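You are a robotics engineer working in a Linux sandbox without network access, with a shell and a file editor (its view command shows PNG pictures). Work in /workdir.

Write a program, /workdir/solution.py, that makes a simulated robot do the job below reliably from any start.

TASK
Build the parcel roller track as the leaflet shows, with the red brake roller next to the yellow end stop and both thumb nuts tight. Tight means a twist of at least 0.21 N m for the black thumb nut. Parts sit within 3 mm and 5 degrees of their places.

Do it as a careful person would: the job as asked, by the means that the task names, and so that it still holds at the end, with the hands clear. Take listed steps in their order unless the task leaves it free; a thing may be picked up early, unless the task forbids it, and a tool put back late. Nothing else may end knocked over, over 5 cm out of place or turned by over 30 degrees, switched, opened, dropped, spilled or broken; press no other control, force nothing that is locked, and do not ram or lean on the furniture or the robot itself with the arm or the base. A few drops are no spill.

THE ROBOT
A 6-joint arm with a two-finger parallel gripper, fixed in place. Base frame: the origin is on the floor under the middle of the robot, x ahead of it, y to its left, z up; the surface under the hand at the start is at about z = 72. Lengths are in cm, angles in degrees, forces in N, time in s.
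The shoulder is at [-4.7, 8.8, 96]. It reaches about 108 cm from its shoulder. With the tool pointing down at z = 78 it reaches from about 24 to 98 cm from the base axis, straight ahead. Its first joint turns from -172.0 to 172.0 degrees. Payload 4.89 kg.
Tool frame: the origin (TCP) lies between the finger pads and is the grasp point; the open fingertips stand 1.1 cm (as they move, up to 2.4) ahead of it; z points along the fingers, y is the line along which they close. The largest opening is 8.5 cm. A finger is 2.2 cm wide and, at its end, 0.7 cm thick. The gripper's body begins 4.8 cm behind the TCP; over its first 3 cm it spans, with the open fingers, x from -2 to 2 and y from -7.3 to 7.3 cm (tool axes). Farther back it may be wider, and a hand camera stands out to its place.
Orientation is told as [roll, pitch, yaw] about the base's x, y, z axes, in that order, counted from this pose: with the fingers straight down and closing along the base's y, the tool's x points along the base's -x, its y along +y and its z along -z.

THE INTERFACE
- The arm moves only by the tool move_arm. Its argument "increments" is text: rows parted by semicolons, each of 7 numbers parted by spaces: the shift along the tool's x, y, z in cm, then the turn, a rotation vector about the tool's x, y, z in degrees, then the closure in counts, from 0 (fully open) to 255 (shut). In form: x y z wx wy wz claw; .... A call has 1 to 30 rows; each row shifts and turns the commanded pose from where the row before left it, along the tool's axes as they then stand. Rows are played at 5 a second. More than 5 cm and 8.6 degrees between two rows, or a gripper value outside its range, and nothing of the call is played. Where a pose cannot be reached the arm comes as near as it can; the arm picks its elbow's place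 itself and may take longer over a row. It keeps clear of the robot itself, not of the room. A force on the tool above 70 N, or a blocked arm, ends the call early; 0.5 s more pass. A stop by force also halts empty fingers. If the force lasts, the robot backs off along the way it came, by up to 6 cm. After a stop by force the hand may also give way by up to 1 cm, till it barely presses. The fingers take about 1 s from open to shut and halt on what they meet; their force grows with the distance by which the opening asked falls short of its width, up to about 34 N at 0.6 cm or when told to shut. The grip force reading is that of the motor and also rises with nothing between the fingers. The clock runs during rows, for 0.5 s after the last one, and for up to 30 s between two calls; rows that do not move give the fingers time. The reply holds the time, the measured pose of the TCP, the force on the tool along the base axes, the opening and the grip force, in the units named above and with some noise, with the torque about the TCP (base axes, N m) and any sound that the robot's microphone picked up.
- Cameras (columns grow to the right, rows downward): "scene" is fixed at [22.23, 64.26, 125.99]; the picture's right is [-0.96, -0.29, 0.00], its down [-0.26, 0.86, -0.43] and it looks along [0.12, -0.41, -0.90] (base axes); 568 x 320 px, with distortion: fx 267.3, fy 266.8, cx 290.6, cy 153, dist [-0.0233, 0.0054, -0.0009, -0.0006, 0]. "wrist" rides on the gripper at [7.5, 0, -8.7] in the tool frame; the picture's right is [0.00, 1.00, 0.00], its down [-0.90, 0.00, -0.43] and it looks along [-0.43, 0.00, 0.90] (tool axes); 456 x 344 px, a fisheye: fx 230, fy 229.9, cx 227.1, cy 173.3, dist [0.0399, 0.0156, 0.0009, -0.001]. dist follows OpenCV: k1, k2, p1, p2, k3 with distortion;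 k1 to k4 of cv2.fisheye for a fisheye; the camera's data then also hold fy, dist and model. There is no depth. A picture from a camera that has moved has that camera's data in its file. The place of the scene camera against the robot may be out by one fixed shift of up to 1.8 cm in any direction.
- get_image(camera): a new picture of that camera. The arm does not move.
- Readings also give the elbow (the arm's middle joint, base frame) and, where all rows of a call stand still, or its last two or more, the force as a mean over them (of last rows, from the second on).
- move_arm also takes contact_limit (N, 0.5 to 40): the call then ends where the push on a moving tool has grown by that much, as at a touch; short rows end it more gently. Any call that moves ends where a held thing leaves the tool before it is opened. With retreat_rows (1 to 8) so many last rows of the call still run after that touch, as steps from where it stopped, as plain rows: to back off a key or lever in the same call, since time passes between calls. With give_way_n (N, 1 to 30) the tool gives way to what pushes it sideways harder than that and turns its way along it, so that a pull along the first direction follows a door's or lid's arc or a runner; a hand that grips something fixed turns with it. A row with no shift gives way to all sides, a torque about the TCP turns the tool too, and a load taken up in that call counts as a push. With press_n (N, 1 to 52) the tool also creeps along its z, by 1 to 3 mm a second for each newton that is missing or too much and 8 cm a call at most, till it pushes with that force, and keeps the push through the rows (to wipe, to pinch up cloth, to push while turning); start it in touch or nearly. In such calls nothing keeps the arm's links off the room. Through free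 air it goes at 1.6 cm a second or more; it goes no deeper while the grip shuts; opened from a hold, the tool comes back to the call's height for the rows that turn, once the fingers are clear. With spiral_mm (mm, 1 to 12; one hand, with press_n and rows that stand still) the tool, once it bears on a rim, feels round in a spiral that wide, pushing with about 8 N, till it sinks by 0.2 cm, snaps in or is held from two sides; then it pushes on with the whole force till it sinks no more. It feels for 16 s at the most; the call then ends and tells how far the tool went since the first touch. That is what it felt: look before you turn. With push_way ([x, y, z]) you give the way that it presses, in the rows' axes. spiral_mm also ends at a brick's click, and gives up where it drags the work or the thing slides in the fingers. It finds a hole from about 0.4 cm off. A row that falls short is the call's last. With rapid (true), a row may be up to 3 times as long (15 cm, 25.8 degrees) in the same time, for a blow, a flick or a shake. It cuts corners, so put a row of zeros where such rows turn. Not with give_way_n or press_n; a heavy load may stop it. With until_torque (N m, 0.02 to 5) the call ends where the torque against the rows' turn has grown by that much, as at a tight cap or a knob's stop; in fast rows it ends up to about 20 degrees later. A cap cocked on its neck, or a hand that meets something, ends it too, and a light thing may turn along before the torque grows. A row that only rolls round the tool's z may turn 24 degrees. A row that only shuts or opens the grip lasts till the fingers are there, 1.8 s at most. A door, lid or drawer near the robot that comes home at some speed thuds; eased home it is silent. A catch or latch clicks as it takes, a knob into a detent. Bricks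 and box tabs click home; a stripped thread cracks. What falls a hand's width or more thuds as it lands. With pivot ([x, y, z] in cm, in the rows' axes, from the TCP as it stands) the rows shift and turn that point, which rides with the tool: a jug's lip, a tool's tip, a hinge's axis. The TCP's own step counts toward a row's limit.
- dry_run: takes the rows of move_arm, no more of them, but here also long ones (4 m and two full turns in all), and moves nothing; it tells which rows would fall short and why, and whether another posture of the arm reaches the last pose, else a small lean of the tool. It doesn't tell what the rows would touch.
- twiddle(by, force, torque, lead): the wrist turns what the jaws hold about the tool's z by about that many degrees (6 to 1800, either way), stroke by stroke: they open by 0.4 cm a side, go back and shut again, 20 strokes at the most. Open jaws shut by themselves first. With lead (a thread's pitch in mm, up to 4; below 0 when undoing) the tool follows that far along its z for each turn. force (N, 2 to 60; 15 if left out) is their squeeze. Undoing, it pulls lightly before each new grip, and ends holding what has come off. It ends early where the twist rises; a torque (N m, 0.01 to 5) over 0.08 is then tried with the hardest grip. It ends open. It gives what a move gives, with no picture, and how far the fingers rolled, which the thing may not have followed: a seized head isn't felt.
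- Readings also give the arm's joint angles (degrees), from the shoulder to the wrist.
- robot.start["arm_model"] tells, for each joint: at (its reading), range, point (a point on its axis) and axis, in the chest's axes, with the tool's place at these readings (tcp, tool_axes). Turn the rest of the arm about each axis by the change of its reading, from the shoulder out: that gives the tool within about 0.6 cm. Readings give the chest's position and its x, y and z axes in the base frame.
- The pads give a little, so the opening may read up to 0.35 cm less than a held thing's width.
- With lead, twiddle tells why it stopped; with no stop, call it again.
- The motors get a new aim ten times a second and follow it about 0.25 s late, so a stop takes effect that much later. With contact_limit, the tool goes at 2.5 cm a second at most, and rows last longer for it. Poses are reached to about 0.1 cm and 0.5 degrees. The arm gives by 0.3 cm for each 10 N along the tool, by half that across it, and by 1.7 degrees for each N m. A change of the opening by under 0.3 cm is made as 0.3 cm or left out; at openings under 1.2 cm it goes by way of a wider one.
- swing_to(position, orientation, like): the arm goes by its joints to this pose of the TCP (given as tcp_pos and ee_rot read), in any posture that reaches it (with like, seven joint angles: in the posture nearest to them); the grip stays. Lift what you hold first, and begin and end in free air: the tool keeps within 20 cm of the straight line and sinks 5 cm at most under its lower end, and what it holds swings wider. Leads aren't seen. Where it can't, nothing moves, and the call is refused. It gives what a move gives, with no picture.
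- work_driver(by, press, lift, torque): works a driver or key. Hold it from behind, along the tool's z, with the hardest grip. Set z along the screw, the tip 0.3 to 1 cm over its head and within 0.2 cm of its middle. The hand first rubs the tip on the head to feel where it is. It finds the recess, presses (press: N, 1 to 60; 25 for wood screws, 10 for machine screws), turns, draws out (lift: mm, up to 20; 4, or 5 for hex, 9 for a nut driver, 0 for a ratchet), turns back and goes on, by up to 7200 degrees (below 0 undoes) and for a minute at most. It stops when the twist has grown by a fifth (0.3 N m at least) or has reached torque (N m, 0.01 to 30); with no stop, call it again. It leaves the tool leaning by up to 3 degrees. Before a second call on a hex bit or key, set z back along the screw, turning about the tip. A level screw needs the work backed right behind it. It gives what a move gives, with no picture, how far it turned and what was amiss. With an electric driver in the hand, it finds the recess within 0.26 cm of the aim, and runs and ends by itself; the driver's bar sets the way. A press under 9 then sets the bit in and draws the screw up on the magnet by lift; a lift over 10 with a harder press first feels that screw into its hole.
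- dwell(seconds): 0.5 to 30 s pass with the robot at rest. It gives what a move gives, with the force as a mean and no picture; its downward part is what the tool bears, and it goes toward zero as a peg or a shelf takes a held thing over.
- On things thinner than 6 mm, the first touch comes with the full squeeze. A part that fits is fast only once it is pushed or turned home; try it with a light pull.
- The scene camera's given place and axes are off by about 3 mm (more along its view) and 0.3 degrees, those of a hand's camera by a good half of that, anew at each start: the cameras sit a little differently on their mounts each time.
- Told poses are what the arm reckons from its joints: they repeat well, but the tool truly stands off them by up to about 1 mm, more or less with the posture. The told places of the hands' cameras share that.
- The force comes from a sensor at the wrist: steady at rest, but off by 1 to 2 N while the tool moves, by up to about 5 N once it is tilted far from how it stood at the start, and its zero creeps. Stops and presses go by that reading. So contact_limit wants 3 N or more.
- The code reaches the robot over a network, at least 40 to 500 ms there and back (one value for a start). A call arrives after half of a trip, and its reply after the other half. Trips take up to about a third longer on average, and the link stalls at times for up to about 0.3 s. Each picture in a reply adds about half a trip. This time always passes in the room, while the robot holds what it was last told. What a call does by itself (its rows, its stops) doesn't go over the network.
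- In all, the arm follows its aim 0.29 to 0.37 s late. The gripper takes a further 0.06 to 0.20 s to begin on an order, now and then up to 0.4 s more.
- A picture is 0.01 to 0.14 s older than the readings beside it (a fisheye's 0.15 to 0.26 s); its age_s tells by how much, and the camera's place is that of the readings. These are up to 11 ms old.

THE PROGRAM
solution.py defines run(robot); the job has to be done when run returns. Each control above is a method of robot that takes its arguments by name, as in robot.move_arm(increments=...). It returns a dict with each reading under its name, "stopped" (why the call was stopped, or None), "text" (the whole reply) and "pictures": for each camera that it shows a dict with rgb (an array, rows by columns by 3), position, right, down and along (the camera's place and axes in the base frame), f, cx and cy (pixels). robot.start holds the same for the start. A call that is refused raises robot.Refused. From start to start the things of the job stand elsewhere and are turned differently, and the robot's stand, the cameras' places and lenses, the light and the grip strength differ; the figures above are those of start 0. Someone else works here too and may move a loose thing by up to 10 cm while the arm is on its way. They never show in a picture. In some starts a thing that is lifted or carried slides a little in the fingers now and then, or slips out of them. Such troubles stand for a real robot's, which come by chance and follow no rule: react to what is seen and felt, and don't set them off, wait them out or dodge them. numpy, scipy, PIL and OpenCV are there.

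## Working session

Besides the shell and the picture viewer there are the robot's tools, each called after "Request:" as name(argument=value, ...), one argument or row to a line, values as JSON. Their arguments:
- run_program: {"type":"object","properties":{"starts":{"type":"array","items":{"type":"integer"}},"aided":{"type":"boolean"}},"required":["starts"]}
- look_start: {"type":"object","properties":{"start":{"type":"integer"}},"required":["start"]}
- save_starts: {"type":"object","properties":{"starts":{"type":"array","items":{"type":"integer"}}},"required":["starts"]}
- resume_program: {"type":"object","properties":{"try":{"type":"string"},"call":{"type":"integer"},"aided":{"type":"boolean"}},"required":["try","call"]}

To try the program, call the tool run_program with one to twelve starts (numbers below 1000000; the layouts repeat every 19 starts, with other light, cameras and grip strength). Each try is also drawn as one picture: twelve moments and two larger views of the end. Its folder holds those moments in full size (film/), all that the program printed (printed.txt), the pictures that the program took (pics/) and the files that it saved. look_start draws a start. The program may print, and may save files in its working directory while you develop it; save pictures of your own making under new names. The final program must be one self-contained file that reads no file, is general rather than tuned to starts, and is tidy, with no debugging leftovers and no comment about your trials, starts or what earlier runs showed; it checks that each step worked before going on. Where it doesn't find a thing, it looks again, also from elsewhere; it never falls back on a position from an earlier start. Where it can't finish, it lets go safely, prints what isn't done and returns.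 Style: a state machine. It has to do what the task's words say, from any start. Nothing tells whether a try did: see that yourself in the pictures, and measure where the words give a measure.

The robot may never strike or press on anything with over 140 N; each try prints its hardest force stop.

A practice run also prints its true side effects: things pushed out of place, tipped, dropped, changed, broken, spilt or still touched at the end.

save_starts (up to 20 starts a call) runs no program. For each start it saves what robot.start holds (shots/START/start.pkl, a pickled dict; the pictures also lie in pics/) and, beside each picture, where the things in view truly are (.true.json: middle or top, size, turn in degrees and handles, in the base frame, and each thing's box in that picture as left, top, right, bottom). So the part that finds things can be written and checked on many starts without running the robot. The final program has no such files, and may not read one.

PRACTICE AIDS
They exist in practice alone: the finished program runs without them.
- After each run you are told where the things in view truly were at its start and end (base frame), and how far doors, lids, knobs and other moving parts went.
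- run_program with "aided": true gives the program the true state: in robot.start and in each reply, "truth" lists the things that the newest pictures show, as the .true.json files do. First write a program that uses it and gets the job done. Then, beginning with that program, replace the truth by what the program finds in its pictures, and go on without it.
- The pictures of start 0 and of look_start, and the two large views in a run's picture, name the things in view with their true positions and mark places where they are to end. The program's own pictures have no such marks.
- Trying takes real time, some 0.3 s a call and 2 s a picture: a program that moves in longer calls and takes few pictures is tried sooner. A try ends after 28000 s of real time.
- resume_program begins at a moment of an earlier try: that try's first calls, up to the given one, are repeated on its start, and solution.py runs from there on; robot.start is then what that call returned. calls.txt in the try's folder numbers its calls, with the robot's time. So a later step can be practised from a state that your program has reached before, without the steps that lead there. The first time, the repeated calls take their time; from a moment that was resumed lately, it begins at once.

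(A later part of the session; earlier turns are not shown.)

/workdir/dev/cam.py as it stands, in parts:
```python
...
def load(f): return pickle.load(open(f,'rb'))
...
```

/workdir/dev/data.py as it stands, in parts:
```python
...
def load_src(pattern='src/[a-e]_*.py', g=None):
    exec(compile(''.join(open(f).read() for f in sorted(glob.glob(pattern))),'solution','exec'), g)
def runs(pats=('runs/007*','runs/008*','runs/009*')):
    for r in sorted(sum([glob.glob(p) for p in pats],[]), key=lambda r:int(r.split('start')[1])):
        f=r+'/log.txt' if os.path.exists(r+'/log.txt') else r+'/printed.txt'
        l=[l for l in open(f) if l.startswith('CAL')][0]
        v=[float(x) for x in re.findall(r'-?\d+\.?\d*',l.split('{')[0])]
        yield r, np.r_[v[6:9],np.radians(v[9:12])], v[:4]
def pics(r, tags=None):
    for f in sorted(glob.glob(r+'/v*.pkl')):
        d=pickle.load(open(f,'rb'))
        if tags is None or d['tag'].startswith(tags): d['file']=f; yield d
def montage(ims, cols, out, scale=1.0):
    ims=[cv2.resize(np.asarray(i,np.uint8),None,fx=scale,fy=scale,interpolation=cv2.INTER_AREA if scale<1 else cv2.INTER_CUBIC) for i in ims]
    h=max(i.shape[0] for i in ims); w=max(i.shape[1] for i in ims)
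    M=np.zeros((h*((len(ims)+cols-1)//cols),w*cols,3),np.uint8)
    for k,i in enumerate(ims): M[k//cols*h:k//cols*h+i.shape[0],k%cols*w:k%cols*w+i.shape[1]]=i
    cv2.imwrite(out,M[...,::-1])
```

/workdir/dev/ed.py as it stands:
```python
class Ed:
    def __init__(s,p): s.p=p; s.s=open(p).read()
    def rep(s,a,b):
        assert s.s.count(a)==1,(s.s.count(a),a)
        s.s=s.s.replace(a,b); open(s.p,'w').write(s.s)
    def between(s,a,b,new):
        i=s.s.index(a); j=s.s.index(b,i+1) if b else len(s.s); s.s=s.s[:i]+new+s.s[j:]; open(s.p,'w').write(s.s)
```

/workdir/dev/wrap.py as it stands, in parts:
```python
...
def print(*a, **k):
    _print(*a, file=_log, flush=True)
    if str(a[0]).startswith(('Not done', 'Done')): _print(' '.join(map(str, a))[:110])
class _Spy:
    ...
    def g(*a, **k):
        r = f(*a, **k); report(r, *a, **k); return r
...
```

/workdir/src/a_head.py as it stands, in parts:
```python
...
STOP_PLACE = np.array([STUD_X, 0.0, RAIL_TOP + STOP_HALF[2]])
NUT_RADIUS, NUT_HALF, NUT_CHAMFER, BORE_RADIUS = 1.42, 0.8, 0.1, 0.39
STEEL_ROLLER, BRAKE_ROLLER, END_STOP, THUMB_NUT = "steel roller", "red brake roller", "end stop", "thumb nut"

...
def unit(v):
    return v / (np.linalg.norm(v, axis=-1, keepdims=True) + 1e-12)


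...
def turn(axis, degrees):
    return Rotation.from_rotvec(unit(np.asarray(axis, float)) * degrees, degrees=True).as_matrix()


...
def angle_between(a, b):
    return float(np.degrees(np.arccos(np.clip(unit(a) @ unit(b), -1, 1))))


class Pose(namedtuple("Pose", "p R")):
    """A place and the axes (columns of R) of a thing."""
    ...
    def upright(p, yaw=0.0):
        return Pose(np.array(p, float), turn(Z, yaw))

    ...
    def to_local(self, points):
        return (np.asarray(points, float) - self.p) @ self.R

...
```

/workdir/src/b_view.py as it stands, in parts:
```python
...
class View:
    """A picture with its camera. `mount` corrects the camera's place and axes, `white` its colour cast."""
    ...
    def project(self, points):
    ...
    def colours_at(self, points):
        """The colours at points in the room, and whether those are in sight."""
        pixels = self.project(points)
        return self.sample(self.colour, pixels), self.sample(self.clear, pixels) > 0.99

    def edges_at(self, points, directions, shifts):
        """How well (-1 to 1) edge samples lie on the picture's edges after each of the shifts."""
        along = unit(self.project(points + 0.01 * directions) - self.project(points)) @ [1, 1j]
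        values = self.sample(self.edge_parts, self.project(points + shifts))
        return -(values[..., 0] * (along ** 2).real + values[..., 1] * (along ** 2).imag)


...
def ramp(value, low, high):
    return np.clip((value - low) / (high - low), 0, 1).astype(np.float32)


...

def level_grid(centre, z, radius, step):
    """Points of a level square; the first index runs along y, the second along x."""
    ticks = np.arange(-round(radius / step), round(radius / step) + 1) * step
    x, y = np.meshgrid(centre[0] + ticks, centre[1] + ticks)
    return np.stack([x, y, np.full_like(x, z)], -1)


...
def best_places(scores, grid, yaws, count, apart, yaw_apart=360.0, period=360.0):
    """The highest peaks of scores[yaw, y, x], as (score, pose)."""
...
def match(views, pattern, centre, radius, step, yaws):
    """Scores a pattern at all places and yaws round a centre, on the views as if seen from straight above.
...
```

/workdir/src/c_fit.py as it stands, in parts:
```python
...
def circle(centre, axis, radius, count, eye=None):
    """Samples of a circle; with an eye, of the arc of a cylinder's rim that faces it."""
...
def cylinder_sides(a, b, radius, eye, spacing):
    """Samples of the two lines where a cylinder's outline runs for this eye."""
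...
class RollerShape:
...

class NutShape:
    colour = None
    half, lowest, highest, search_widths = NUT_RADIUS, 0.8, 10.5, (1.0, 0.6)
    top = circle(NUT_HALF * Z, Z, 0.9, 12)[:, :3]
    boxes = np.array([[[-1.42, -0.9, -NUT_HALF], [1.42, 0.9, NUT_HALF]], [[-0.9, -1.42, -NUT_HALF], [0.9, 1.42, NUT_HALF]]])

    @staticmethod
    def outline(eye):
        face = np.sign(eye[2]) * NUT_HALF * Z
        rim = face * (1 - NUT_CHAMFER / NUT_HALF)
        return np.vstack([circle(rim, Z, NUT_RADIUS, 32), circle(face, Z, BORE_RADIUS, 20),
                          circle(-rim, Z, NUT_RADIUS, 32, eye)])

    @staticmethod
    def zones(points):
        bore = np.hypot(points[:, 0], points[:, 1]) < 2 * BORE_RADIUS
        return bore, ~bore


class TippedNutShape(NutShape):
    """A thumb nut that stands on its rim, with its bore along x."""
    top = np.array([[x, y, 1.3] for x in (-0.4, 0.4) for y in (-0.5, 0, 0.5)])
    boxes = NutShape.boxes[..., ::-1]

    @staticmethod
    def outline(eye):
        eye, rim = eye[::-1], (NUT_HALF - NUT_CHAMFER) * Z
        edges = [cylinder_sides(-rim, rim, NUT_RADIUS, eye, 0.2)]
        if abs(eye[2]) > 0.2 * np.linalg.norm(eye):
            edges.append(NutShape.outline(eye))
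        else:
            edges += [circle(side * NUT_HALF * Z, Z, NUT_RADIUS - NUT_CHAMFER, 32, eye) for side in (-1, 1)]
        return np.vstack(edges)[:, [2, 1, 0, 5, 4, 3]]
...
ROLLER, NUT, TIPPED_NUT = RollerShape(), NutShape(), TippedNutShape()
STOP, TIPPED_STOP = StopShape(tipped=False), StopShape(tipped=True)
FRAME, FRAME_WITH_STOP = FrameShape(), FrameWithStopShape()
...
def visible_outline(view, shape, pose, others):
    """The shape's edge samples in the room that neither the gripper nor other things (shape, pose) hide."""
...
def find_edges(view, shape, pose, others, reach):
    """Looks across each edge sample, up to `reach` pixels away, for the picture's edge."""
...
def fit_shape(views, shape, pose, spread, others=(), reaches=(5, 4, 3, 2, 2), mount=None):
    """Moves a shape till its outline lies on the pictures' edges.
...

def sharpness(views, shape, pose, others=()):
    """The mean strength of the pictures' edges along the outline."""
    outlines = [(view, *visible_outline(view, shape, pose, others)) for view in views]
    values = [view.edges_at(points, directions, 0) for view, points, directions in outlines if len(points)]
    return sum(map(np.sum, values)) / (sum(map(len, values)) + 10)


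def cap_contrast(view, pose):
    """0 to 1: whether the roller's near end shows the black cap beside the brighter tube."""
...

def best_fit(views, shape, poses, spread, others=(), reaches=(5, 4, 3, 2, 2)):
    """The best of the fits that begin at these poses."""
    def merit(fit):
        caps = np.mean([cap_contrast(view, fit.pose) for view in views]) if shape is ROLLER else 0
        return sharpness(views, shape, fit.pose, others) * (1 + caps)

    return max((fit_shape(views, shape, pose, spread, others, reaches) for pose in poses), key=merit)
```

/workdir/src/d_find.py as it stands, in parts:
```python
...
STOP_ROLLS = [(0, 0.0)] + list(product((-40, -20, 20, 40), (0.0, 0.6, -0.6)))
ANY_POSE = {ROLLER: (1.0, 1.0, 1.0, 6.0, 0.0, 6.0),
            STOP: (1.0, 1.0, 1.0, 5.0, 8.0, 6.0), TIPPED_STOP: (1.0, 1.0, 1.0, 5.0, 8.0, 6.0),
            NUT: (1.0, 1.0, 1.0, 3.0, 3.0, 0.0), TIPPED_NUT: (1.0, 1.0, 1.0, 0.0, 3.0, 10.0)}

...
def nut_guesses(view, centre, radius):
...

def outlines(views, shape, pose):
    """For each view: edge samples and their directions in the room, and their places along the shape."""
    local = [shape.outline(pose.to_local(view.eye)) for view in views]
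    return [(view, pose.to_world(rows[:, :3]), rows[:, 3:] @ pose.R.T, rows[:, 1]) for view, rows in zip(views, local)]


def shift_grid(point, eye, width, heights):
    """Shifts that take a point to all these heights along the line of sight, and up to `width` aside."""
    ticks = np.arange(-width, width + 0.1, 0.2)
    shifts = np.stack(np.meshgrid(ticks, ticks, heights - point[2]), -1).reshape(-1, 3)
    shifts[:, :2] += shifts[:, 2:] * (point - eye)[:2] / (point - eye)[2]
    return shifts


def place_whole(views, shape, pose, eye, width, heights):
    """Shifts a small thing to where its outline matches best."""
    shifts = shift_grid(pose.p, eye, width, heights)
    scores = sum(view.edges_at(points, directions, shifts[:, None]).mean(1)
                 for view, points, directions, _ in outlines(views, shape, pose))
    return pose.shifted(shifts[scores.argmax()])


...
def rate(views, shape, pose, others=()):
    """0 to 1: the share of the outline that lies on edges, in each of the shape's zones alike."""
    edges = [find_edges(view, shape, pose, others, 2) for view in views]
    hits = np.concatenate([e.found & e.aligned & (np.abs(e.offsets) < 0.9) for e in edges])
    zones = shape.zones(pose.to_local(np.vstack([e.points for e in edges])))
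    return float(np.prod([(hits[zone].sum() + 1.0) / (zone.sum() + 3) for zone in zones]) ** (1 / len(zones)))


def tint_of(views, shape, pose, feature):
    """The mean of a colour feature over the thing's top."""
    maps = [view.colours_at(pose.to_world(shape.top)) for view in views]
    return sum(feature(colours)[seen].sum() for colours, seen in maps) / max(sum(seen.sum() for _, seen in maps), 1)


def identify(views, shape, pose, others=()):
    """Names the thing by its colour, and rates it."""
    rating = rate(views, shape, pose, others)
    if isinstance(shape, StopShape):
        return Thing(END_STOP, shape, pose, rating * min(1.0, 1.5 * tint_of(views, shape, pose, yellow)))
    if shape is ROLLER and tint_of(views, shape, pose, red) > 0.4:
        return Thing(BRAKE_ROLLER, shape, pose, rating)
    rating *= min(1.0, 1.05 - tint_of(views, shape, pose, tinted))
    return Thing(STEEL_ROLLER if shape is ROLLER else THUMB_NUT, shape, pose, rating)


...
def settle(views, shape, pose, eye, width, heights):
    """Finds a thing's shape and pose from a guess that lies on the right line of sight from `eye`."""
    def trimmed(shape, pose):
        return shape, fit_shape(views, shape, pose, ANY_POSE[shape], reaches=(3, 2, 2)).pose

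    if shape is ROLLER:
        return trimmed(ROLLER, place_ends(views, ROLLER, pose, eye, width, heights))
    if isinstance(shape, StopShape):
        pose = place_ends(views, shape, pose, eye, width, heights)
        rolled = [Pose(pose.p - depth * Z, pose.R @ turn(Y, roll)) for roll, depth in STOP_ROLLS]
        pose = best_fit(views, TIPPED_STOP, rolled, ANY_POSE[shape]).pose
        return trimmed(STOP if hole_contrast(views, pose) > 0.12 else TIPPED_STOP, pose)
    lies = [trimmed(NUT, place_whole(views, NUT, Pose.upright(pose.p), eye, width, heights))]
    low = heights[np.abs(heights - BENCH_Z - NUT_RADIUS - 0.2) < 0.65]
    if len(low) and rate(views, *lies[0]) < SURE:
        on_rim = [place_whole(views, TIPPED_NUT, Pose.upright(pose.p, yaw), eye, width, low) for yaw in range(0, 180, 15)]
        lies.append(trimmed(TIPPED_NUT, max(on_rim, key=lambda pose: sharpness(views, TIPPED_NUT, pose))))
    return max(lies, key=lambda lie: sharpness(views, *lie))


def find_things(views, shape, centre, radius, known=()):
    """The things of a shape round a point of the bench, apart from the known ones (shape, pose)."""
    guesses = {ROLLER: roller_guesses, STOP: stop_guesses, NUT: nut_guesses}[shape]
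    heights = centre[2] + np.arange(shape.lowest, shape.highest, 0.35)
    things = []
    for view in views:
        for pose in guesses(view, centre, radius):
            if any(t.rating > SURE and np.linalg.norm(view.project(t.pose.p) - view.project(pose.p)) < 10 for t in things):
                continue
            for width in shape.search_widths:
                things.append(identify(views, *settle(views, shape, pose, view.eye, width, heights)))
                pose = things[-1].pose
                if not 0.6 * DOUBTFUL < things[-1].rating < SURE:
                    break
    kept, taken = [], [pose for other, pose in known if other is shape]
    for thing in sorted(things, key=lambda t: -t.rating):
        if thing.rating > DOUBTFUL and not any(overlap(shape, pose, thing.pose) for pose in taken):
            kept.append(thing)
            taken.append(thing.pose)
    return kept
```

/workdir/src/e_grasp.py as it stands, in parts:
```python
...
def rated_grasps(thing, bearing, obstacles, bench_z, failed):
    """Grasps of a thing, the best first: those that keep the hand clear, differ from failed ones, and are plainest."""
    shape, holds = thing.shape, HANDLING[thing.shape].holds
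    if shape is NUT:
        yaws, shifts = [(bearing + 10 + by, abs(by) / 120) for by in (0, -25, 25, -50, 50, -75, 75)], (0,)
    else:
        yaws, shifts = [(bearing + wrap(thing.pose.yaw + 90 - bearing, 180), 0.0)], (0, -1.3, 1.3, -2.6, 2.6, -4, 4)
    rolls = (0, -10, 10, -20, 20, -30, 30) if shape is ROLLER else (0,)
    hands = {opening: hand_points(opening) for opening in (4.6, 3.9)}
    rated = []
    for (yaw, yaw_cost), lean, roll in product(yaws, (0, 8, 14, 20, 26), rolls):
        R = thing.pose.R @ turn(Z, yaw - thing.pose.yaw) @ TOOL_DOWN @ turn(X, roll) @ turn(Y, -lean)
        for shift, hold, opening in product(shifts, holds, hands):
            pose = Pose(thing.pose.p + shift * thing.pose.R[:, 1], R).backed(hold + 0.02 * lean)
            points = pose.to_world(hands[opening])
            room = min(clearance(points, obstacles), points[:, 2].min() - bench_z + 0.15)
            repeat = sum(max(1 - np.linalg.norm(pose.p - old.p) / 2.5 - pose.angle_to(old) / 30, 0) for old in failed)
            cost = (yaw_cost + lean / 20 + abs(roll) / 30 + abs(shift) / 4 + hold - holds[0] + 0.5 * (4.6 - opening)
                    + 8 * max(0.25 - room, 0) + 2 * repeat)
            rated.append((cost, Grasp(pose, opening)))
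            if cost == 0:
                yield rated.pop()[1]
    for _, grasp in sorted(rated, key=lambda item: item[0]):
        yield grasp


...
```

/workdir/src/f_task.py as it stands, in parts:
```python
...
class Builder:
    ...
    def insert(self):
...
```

View /workdir/tmp/m.png

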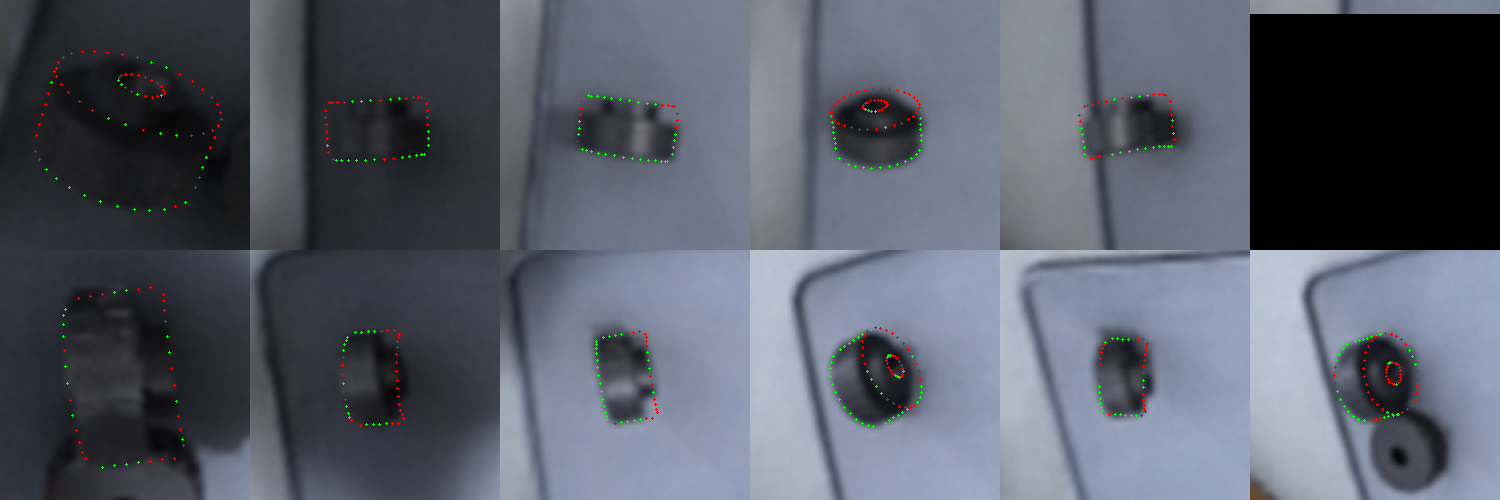

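```bash
cd /workdir && cp -r src src_bak16 && python3 - <<'E'
import sys; sys.path.insert(0,'dev')
from ed import Ed
e=Ed('src/a_head.py')
e.rep("NUT_RADIUS, NUT_HALF, NUT_CHAMFER, BORE_RADIUS = 1.42, 0.8, 0.1, 0.39\n",
"NUT_RADIUS, NUT_HALF, NUT_CHAMFER, BORE_RADIUS, COLLAR_RADIUS, COLLAR_TOP = 1.42, 0.8, 0.1, 0.39, 0.82, -0.3\n")
e=Ed('src/c_fit.py')
e.between('class NutShape:','STOP, TIPPED_STOP =','''class NutShape:
    """A knurled disc with a collar underneath."""
    colour = None
    half, lowest, highest, search_widths = NUT_RADIUS, 0.8, 10.5, (1.0, 0.6)
    top = circle(NUT_HALF * Z, Z, 0.9, 12)[:, :3]
    boxes = np.array([[[-1.42, -0.9, -0.8], [1.42, 0.9, 0.8]], [[-0.9, -1.42, -0.8], [0.9, 1.42, 0.8]]])

    @staticmethod
    def outline(eye):
        top, under, foot = np.outer((NUT_HALF - NUT_CHAMFER, COLLAR_TOP, -NUT_HALF), Z)
        rise = unit(eye)[2]
        from_above, from_below, spacing = rise > 0.2, rise < -0.2, 0.28 / np.sqrt(1.01 - rise ** 2)
        disc = np.vstack([circle(top, Z, NUT_RADIUS, 32, None if from_above else eye),
                          circle(under, Z, NUT_RADIUS, 32, None if from_below else eye),
                          cylinder_sides(under, top, NUT_RADIUS, eye, spacing)])
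        collar = np.vstack([circle(foot, Z, COLLAR_RADIUS, 20, None if from_below else eye),
                            cylinder_sides(foot, under, COLLAR_RADIUS, eye, spacing)])
        if from_above:
            sight = eye - collar[:, :3]
            crossing = collar[:, :2] + sight[:, :2] * (COLLAR_TOP - collar[:, 2:3]) / sight[:, 2:]
            collar = collar[np.linalg.norm(crossing, axis=1) > NUT_RADIUS + 0.05]
        bore = [circle(np.sign(rise) * NUT_HALF * Z, Z, BORE_RADIUS, 20)] * int(abs(rise) > 0.4)
        return np.vstack([disc, collar] + bore)

    @staticmethod
    def zones(points):
        inner = np.hypot(points[:, 0], points[:, 1]) < COLLAR_RADIUS + 0.1
        return inner, ~inner


ROLLER, NUT, TUMBLED_NUT = RollerShape(), NutShape(), NutShape()
''')
e=Ed('src/d_find.py')
e.rep("TIPPED_NUT: (1.0, 1.0, 1.0, 0.0, 3.0, 10.0)}","TUMBLED_NUT: (1.0, 1.0, 1.0, 8.0, 8.0, 0.0)}")
e.rep('''ANY_POSE = {''','''NUT_LIES = [np.eye(3), turn(X, 180)] + [turn(Z, yaw) @ turn(X, tilt) for tilt in (40, 90) for yaw in range(0, 360, 20)]
ANY_POSE = {''')
e.rep('''def outlines(views''','''def dark_guesses(view, centre, radius):
    spot, around = circle(0 * Z, Z, 0.7, 12)[:, :2], circle(0 * Z, Z, 2.1, 24)[:, :2]
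    pattern = [(lightness, 0, spot, -1.0), (lightness, 0, around, 1.0), (tinted, 0, spot, -1.0)]
    scores, grid = match([view], pattern, centre + 1.5 * Z, radius, 0.25, [0.0])
    return [pose for _, pose in best_places(scores, grid, [0.0], 30, 2.0) if darkness([view], pose.p) > 0.2][:8]


def darkness(views, places):
    """How much darker than nearly all round it a nut-sized spot at each of the places looks."""
    contrast = 0
    for view in views:
        sight = unit(np.reshape(places, (-1, 3)).mean(0) - view.eye)
        side = unit(np.cross(sight, view.axes[1]))
        ring = circle(0 * Z, Z, 1.0, 16)[:, :2] @ [side, np.cross(sight, side)]
        spot, around = (lightness(view.colours_at(places[..., None, :] + r * ring)[0]) for r in (0.8, 2.0))
        contrast = contrast + (np.percentile(around, 25, axis=-1) - spot.mean(-1)) / len(views)
    return contrast


def outlines(views''')
e.between("    lies = [trimmed(NUT,","def find_things",'''    if shape is NUT:
        return trimmed(NUT, place_whole(views, NUT, Pose.upright(pose.p), eye, width, heights))
    places = pose.p + shift_grid(pose.p, eye, 0.4, heights)
    middle = places[darkness(views, places).argmax()]
    heights = np.arange(max(middle[2] - 1.2, heights[0]), middle[2] + 1.3, 0.3)
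    lies = sorted((place_whole(views, shape, Pose(middle, R), eye, 0.6, heights) for R in NUT_LIES),
                  key=lambda lie: -sharpness(views, shape, lie))
    pose = best_fit(views, shape, lies[:5], ANY_POSE[shape], reaches=(3, 2, 2)).pose
    return trimmed(NUT, Pose.upright(pose.p)) if angle_between(pose.R[:, 2], Z) < 20 else (shape, pose)


''')
e.rep("NUT: nut_guesses}[shape]","NUT: nut_guesses, TUMBLED_NUT: dark_guesses}[shape]")
e=Ed('src/b_view.py')
e.rep('''def level_grid(''','''def lightness(colour):
    return np.log(colour.max(-1) + 10)


def level_grid(''')
E
cat > tmp/n3.py <<'E'
# collect survey pairs that show nuts, by lie
import sys; sys.path.insert(0,'dev'); from data import *
load_src(g=globals())
cases=[]
def add(name,pair,m,w,F):
    c=np.mean([d['reading']['tcp_pos'] for d in pair],0); c[2]=F.p[2]
    TT=list({tuple(t['centre']):t for d in pair for t in d['truth'] if t['name'].endswith('nut')}.values())
    TT=[t for t in TT if np.linalg.norm(t['centre']-c)<18]
    if TT: cases.append(dict(name=name,files=[d['file'] for d in pair],m=m,w=w,F=tuple(F),c=c,TT=TT))
for r in sorted(glob.glob('runs/01[4-9]*')+glob.glob('runs/02*')):
    if not os.path.exists(r+'/log.txt'): continue
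    ds=[d for d in pics(r,('FIND_PART thumb',)) if d['truth']]; i=0; seen={}
    while i<len(ds)-1:
        pair=ds[i:i+2]
        if min(d['reading']['width'] for d in pair)<8: i+=1; continue
        i+=2
        key=tuple(sorted((round(t['centre'][0]),round(t['centre'][1]),round(t['tilt']/20)) for t in pair[0]['truth'] if t['name'].endswith('nut') and t['tilt']>20))
        seen[key]=seen.get(key,0)+1
        if seen[key]<=(5 if key else 1): add(r[14:]+pair[0]['file'][-8:-4],pair,pair[0]['mount'],pair[0]['white'],Pose(*pair[0]['frame']))
for r,m,F in runs(('runs/010*',)):
    ds=list(pics(r,('lost nut',)))
    for k in range(0,len(ds)-1,2): add(r[14:]+ds[k]['file'][-8:-4],ds[k:k+2],m,None,Pose.upright(F[:3],F[3]))
pickle.dump(cases,open('tmp/nutcases.pkl','wb'))
from collections import Counter
print(len(cases),Counter(int(round(t['tilt']/10)*10) for c in cases for t in c['TT']))
E
cat > tmp/n4.py <<'E'
import sys; sys.path.insert(0,'dev'); from data import *
load_src(g=globals()); exec(os.environ.get('SET',''))
cases=pickle.load(open('tmp/nutcases.pkl','rb')); part=int(sys.argv[1]); tt=0; n=0
for cs in cases[part::2]:
    if len(sys.argv)>2 and not any(t['tilt']>20 for t in cs['TT']): continue
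    ds=[pickle.load(open(f,'rb')) for f in cs['files']]; F=Pose(*cs['F'])
    views=[View(d,d['reading']['width'],cs['m'],cs['w']) for d in ds]
    t0=time.time(); g=find_things(views,TUMBLED_NUT,cs['c'],20); tt+=time.time()-t0; n+=1; out=[]
    for t in cs['TT']:
        dd=[np.linalg.norm(p.pose.p-t['centre']) for p in g]+[9]; k=int(np.argmin(dd))
        out.append('%d@%.0f:'%(t['tilt'],t['centre'][2]-72)+('%d %.2f d%.1f (%.1f)'%(angle_between(g[k].pose.R[:,2],Z),g[k].rating,darkness(views,g[k].pose.p),dd[k]) if dd[k]<2 else 'MISS'))
    fs=[p for p in g if min([np.linalg.norm(p.pose.p-t['centre']) for t in cs['TT']]+[9])>2]
    print(cs['name'],'  '.join(out),'|',*['%.2f d%.1f%s'%(p.rating,darkness(views,p.pose.p),F.to_local(p.pose.p).round(0).astype(int)) for p in fs[:2]])
print('time',tt/n)
E
export OMP_NUM_THREADS=1; python3 tmp/n3.py; (python3 tmp/n4.py 0 t > tmp/o0.txt 2>&1 & python3 tmp/n4.py 1 t > tmp/o1.txt 2>&1; wait); cat tmp/o0.txt tmp/o1.txt | sort
```

```text
42 Counter({0: 62, 90: 11, 180: 3, 60: 2, 40: 1})
110v266 0@1:MISS  37@2:39 0.79 d0.6 (0.1) | 0.39 d-0.0[-1 -6  4]
110v322 90@2:90 0.40 d0.2 (0.1)  0@1:MISS |
110v336 90@2:90 0.45 d0.4 (0.1)  0@1:MISS |
110v343 90@2:40 0.63 d0.8 (1.4)  0@1:MISS | 0.49 d0.0[  1 -25   1] 0.48 d0.1[  5 -26   3]
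110v359 90@2:90 0.47 d0.4 (0.2)  0@1:MISS |
110v373 90@2:90 0.49 d0.5 (0.1)  0@1:MISS |
111v345 0@1:0 0.82 d0.3 (0.1)  90@2:90 0.41 d0.7 (0.6) | 0.42 d-0.0[-1 -6  4] 0.38 d0.0[ 0 -2  3]
111v359 0@1:0 0.87 d0.4 (0.1)  90@2:89 0.43 d0.5 (0.1) | 0.50 d0.3[ 5 -6  5] 0.38 d0.3[18 -9  7]
111v373 0@1:0 0.85 d0.4 (0.1)  90@2:90 0.41 d0.5 (0.1) | 0.55 d0.4[ 5 -5  4]
111v388 0@1:0 0.90 d0.5 (0.2)  90@2:91 0.37 d0.5 (0.5) | 0.55 d0.2[-2 -6  2] 0.40 d0.2[-2  3  2]
111v425 0@9:1 0.63 d0.7 (0.1)  90@2:MISS | 0.55 d0.3[ 0 -6  5] 0.39 d0.3[17 -7  5]
111v433 0@9:1 0.63 d0.7 (0.1)  90@2:90 0.42 d0.8 (0.1) |
20v093 180@1:23 0.74 d0.8 (0.2) | 0.41 d0.2[ 4 -7  4] 0.40 d-0.1[2 6 1]
23v122 62@2:MISS | 0.93 d0.9[30  9  1] 0.50 d0.4[20 -5  3]
23v134 62@2:MISS  180@1:1 0.62 d0.6 (0.5) | 0.38 d0.2[3 7 1]
31v086 180@1:177 0.73 d-0.3 (0.1)  0@1:0 0.88 d0.2 (0.1) | 0.49 d0.2[ 3 -2  9] 0.36 d0.1[ 6 -4  4]
time 7.151634454727173
time 7.2978441417217255
```

```bash
cd /workdir && cat > tmp/n5.py <<'E'
import sys; sys.path.insert(0,'dev'); from data import *
load_src(g=globals()); exec(os.environ.get('SET',''))
cases={c['name']:c for c in pickle.load(open('tmp/nutcases.pkl','rb'))}; ims=[]
for name,k in [a.split(':') for a in sys.argv[1:]]:
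    cs=cases[name]; t=cs['TT'][int(k)]
    ds=[pickle.load(open(f,'rb')) for f in cs['files']]
    views=[View(d,d['reading']['width'],cs['m'],cs['w']) for d in ds]
    starts=[Pose(np.array(t['centre']),turn(Z,y)@turn(X,t['tilt'])) for y in range(0,360,15 if 10<t['tilt']<170 else 360)]
    pose=best_fit(views,NUT,starts,(.1,.1,.1,1,8,0),reaches=(3,2,2)).pose
    print(name,t['tilt'],'rate %.2f sharp %.2f dark %.2f'%(rate(views,NUT,pose),sharpness(views,NUT,pose),darkness(views,pose.p)),(pose.p-t['centre']).round(2))
    for v,d in zip(views,ds):
        e=find_edges(v,NUT,pose,(),2); S=7
        im=cv2.resize(d['rgb'],None,fx=S,fy=S,interpolation=cv2.INTER_CUBIC)
        c=((v.project(pose.p)+.5)*S).astype(int)
        crop=lambda im: im[max(c[1]-125,0):c[1]+125,max(c[0]-125,0):c[0]+125]
        if crop(im).size==0: ims.append(np.zeros((250,250,3))); continue
        im=np.clip(im*(230/np.percentile(crop(im),98)),0,255).astype(np.uint8)
        for p,f,a,o in zip(v.project(e.points),e.found,e.aligned,e.offsets):
            cv2.circle(im,tuple(int(x) for x in (p+0.5)*S),1,(0,255,0) if f and a and abs(o)<.9 else (255,0,0),-1)
        ims.append(crop(im))
montage(ims,6,'tmp/m.png',1)
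E
export OMP_NUM_THREADS=1; python3 tmp/n5.py 110v266:0 110v266:1 110v322:0 110v343:0 111v373:1 111v425:1 20v093:0 23v122:0 23v134:1 31v086:0 31v086:1 111v373:0
```

```text
110v266 0 rate 0.79 sharp 0.44 dark 0.35 [-0.09  0.   -0.03]
110v266 37 rate 0.80 sharp 0.42 dark 0.59 [-0.06 -0.02 -0.02]
110v322 90 rate 0.45 sharp 0.18 dark 0.23 [-0.06  0.04  0.  ]
110v343 90 rate 0.47 sharp 0.35 dark 0.89 [-0.04  0.01 -0.01]
111v373 90 rate 0.41 sharp 0.26 dark 0.49 [ 0.03 -0.03 -0.  ]
111v425 90 rate 0.48 sharp 0.30 dark 0.75 [0.03 0.   0.01]
20v093 180 rate 0.68 sharp 0.37 dark 0.75 [-0.   -0.01  0.01]
23v122 62 rate 0.63 sharp 0.32 dark 0.46 [-0.    0.    0.02]
23v134 180 rate 0.79 sharp 0.45 dark 0.52 [ 0.03  0.04 -0.02]
31v086 180 rate 0.68 sharp 0.38 dark -0.31 [0.02 0.01 0.05]
31v086 0 rate 0.87 sharp 0.47 dark 0.18 [0.02 0.   0.04]
111v373 0 rate 0.85 sharp 0.47 dark 0.40 [-0.01 -0.05 -0.01]
```

View /workdir/tmp/m.png

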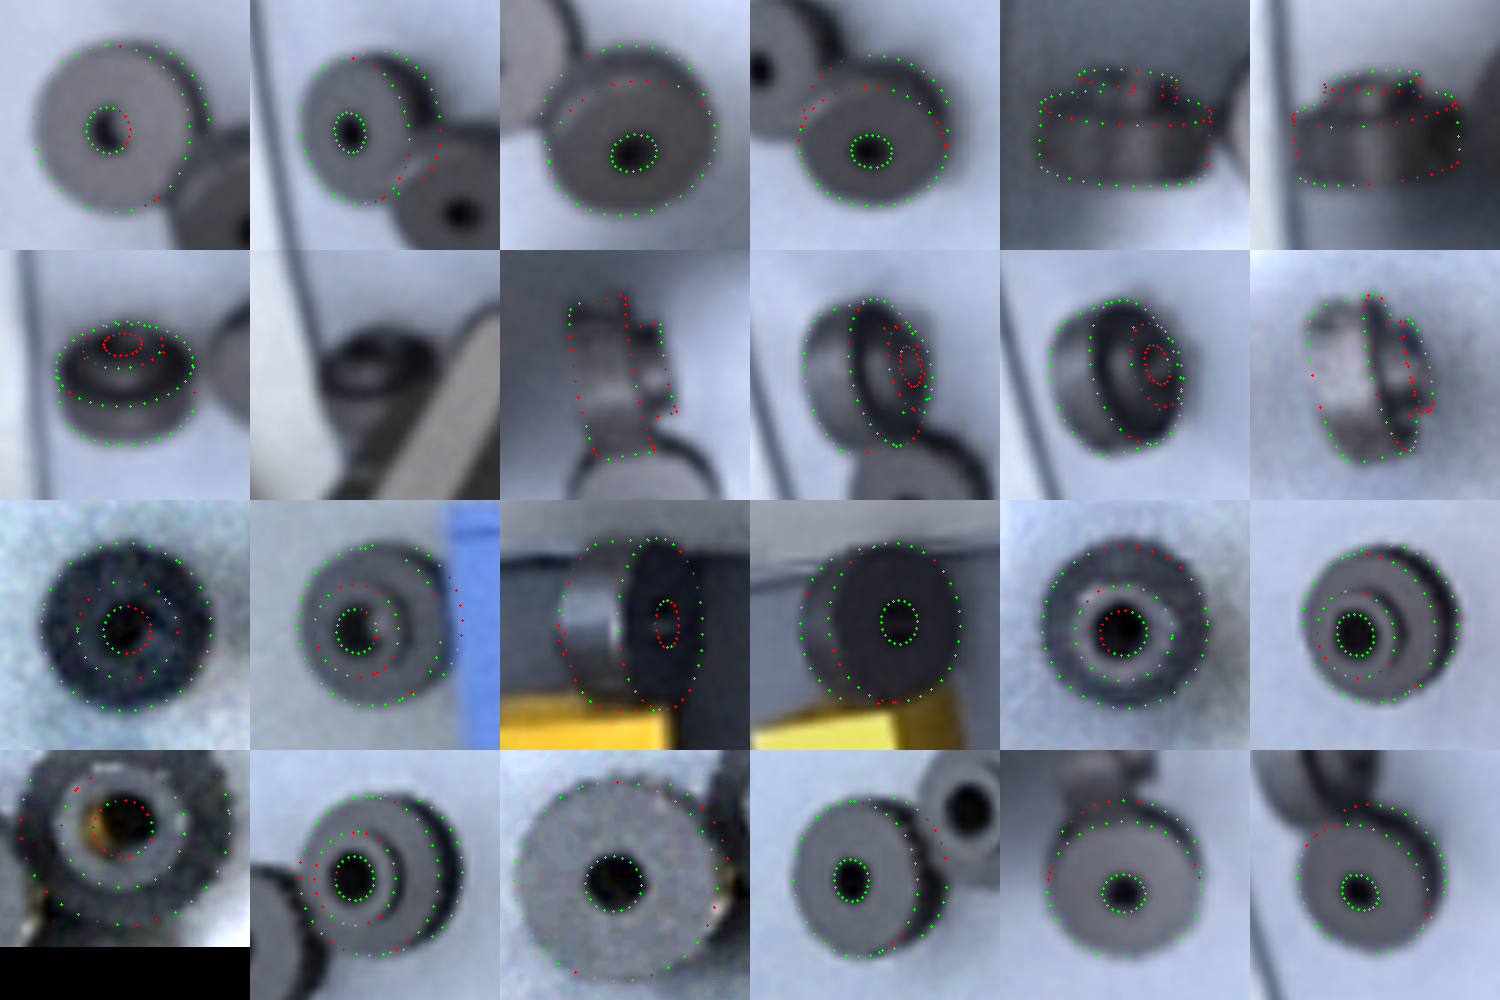

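```bash
cd /workdir && python3 - <<'E'
import sys; sys.path.insert(0,'dev')
from ed import Ed
e=Ed('src/c_fit.py')
e.between('''        if from_above:
            sight''','''    @staticmethod
    def zones(points):
        inner''','''        if rise > -0.6:
            sight = eye - collar[:, :3]
            crossing = collar[:, :2] + sight[:, :2] * (COLLAR_TOP - collar[:, 2:3]) / (sight[:, 2:] + 1e-9)
            collar = collar[np.linalg.norm(crossing, axis=1) > NUT_RADIUS + 0.05]
        bore = [circle(np.sign(rise) * NUT_HALF * Z, Z, BORE_RADIUS, 20)] * int(abs(rise) > 0.6)
        return np.vstack([disc, collar] + bore)

''')
e.rep('''def sharpness(views, shape, pose, others=()):
    """The mean strength of the pictures' edges along the outline."""
    outlines = [(view, *visible_outline(view, shape, pose, others)) for view in views]
    values = [view.edges_at(points, directions, 0) for view, points, directions in outlines if len(points)]
    return sum(map(np.sum, values)) / (sum(map(len, values)) + 10)
''','''def edge_strengths(views, shape, pose, others=()):
    """The strength of the pictures' edges at each sample of the outline in sight."""
    seen = [(view, *visible_outline(view, shape, pose, others)) for view in views]
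    return np.concatenate([[]] + [view.edges_at(points, directions, 0) for view, points, directions in seen if len(points)])
''')
e.between('def best_fit(',None,'''def merit(views, shape, pose, others=()):
    """For choosing among poses of one thing; a nut's lies differ in how many edges they explain."""
    strengths = edge_strengths(views, shape, pose, others)
    if shape is TUMBLED_NUT:
        return (strengths - 0.15).sum()
    caps = np.mean([cap_contrast(view, pose) for view in views]) if shape is ROLLER else 0
    return strengths.sum() / (len(strengths) + 10) * (1 + caps)


def best_fit(views, shape, poses, spread, others=(), reaches=(5, 4, 3, 2, 2)):
    """The best of the fits that begin at these poses."""
    return max((fit_shape(views, shape, pose, spread, others, reaches) for pose in poses),
               key=lambda fit: merit(views, shape, fit.pose, others))


''')
e=Ed('src/d_find.py')
e.between('NUT_LIES =','ANY_POSE =','''FLAT_LIES = [np.eye(3), turn(X, 180)]
TILTED_LIES = [turn(Z, yaw) @ turn(X, tilt) for tilt in (45, 90) for yaw in range(0, 360, 24)]
''')
e.rep('''def dark_guesses(view, centre, radius):
''','''def tumbled_nut_guesses(view, centre, radius):
''')
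e.rep('''    return [pose for _, pose in best_places(scores, grid, [0.0], 30, 2.0) if darkness([view], pose.p) > 0.2][:8]''',
'''    dark = [pose for _, pose in best_places(scores, grid, [0.0], 30, 2.0) if darkness([view], pose.p) > 0.2]
    return dark[:6] + nut_guesses(view, centre, radius)''')
e.rep("TUMBLED_NUT: dark_guesses","TUMBLED_NUT: tumbled_nut_guesses")
e.between("    places = pose.p + shift_grid(pose.p, eye, 0.4","def find_things",'''    lies = [pose] + [place_whole(views, shape, Pose(pose.p, R), eye, width, heights) for R in FLAT_LIES]
    places = pose.p + shift_grid(pose.p, eye, 0.4, heights)
    middle = places[darkness(views, places).argmax()]
    if darkness(views, middle) > 0.15:
        heights = np.arange(max(middle[2] - 1.2, heights[0]), middle[2] + 1.3, 0.3)
        tilted = [place_whole(views, shape, Pose(middle, R), eye, 0.6, heights) for R in TILTED_LIES]
        lies += sorted(tilted, key=lambda lie: -merit(views, shape, lie))[:4]
    pose = best_fit(views, shape, lies, ANY_POSE[shape], reaches=(3, 2, 2)).pose
    return trimmed(NUT, Pose.upright(pose.p)) if angle_between(pose.R[:, 2], Z) < 20 else (shape, pose)


''')
e.rep("if other is shape]","if type(other) is type(shape)]")
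E
export OMP_NUM_THREADS=1; (python3 tmp/n4.py 0 t > tmp/o0.txt 2>&1 & python3 tmp/n4.py 1 t > tmp/o1.txt 2>&1; wait); cat tmp/o0.txt tmp/o1.txt | sort
```

```text
110v266 0@1:1 0.79 d0.3 (0.1)  37@2:MISS | 0.55 d-0.1[-8 -6  3] 0.50 d0.2[ 0 -7 10]
110v322 90@2:52 0.42 d0.2 (0.1)  0@1:0 0.77 d-0.1 (0.1) | 0.53 d-0.2[10 -9  6] 0.46 d0.2[ 32 -15   1]
110v336 90@2:49 0.52 d0.4 (0.5)  0@1:0 0.74 d-0.0 (0.2) | 0.47 d0.1[ 32 -15   1]
110v343 90@2:90 0.81 d0.9 (0.5)  0@1:0 0.84 d0.1 (0.4) | 0.53 d0.0[  0 -25   0] 0.49 d0.1[  5 -26   2]
110v359 90@2:90 0.52 d0.4 (0.2)  0@1:0 0.80 d-0.0 (0.2) | 0.50 d0.1[ 32 -15   0] 0.44 d0.3[18 -8  5]
110v373 90@2:90 0.55 d0.5 (0.1)  0@1:1 0.78 d-0.1 (0.2) | 0.42 d-0.8[ 44 -26   1] 0.37 d-0.3[ 15 -25   5]
111v345 0@1:0 0.82 d0.3 (0.1)  90@2:89 0.58 d0.8 (0.2) | 0.57 d0.1[-8 -6  3] 0.52 d-0.1[ 0 -7  9]
111v359 0@1:0 0.87 d0.4 (0.1)  90@2:89 0.60 d0.5 (0.1) | 0.59 d0.0[ 3 -5  3] 0.49 d0.3[ 6 -7  6]
111v373 0@1:0 0.85 d0.4 (0.1)  90@2:90 0.61 d0.5 (0.1) | 0.56 d0.2[ 5 -6  4] 0.39 d0.2[28 17  3]
111v388 0@1:0 0.90 d0.5 (0.2)  90@2:88 0.56 d0.7 (0.1) | 0.59 d0.1[-2 -6  3] 0.46 d0.4[ 5 -5  3]
111v425 0@9:1 0.64 d0.7 (0.1)  90@2:89 0.63 d0.7 (0.0) | 0.53 d0.3[ 0 -6  4] 0.50 d-0.1[ 5 -7  9]
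111v433 0@9:0 0.65 d0.7 (0.1)  90@2:90 0.64 d0.8 (0.1) | 0.46 d-0.3[ 3 -5  3] 0.46 d0.1[ 34 -24   7]
20v093 180@1:175 0.68 d0.8 (0.0) | 0.92 d0.9[29 14  1] 0.55 d-0.1[ 2 -9  7]
23v122 62@2:57 0.74 d0.5 (0.1) | 0.93 d0.9[30  9  1] 0.45 d0.0[0 3 3]
23v134 62@2:0 0.39 d-1.3 (1.6)  180@1:179 0.79 d0.5 (0.1) | 0.47 d0.0[20 27  5]
31v086 180@1:177 0.73 d-0.3 (0.1)  0@1:0 0.88 d0.2 (0.1) | 0.58 d0.1[20 21  8] 0.55 d-0.2[23 14  8]
time 9.866685301065445
time 9.904764384031296
```

```bash
cd /workdir && python3 - <<'E'
import sys; sys.path.insert(0,'dev')
from ed import Ed
e=Ed('src/d_find.py')
e.rep('''    rating *= min(1.0, 1.05 - tint_of(views, shape, pose, tinted))
''','''    if shape is TUMBLED_NUT and angle_between(pose.R[:, 2], Z) < 150:
        rating *= ramp(darkness(views, pose.p), -0.3, 0.35)
    rating *= min(1.0, 1.05 - tint_of(views, shape, pose, tinted))
''')
E
cat > tmp/n6.py <<'E'
import sys; sys.path.insert(0,'dev'); from data import *
load_src(g=globals())
cs={c['name']:c for c in pickle.load(open('tmp/nutcases.pkl','rb'))}[sys.argv[1]]; t=cs['TT'][int(sys.argv[2])]
ds=[pickle.load(open(f,'rb')) for f in cs['files']]
views=[View(d,d['reading']['width'],cs['m'],cs['w']) for d in ds]
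heights=cs['c'][2]+np.arange(.8,10.5,.35)
for v in views:
    for k,p in enumerate(tumbled_nut_guesses(v,cs['c'],20)):
        d=np.linalg.norm(v.project(p.p)-v.project(np.array(t['centre'])))
        if d<20:
            places=p.p+shift_grid(p.p,v.eye,.4,heights); dk=darkness(views,places)
            th=identify(views,*settle(views,TUMBLED_NUT,p,v.eye,1.0,heights))
            print(k,'px %.0f'%d,(places[dk.argmax()]-t['centre']).round(1),'%.2f'%dk.max(),(th.pose.p-t['centre']).round(1),'%.0f %.2f %.1f'%(angle_between(th.pose.R[:,2],Z),th.rating,merit(views,TUMBLED_NUT,th.pose)))
E
export OMP_NUM_THREADS=1; python3 tmp/n6.py 110v266 1; python3 tmp/n6.py 23v134 0; python3 -c "
import json,glob
f=sorted(glob.glob('shots/0/pics/*scene.true.json')+glob.glob('shots/0/*scene.true.json'))[0]
for t in json.load(open(f)) if isinstance(json.load(open(f)),list) else json.load(open(f))['things']:
    if 'roller' not in t['name'] or 'crad' in t['name']: print({k:v for k,v in t.items() if k!='box'})
" | cut -c1-220
```

```text
7 px 3 [-0.  -0.1 -0.4] 0.69 [-0.1 -0.   0. ] 40 0.78 40.3
12 px 5 [-0.7 -0.   0.3] 0.68 [-0.1 -0.   0. ] 41 0.82 40.3
5 px 4 [-0.7 -0.1  0.3] 0.67 [-0.1 -0.   0. ] 41 0.84 40.3
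6 px 15 [ 1.7 -1.6 -0. ] 0.54 [ 2.2 -1.4 -0.3] 1 0.78 42.7
7 px 3 [-0.5 -0.2  0.3] 0.69 [-0.1 -0.   0. ] 41 0.83 40.3
11 px 15 [ 1.9 -1.6 -0.4] 0.55 [ 2.2 -1.4 -0.3] 1 0.79 42.7
12 px 5 [-0.  -0.1 -0.4] 0.69 [-0.1 -0.   0. ] 40 0.80 40.4
4 px 7 [-0.1  4.1  7.2] -0.13 [-0.5 -0.  -1.5] 0 0.39 5.5
11 px 7 [-0.2  4.2  7.5] -0.22 [-0.6  0.1 -1.2] 0 0.39 2.7
{'name': 'yellow end stop', 'centre': [66.7, 50.4, 73.8], 'size': [3.0, 15.6, 2.8], 'yaw': -1.0, 'tilt': 0, 'foot_top_z': [72.4, 75.2]}
{'name': 'black thumb nut', 'centre': [73.6, 46.3, 73.2], 'size': [2.9, 2.9, 1.6], 'yaw': -91.0, 'tilt': 0, 'foot_top_z': [72.4, 74.0]}
{'name': 'black thumb nut', 'centre': [73.8, 54.3, 73.2], 'size': [2.9, 2.9, 1.6], 'yaw': -91.0, 'tilt': 0, 'foot_top_z': [72.4, 74.0]}
{'name': 'roller cradle', 'centre': [8.7, 49.8, 73.8], 'size': [28.0, 21.0, 3.6], 'yaw': 0.0, 'tilt': 0, 'foot_top_z': [72.0, 75.6]}
```

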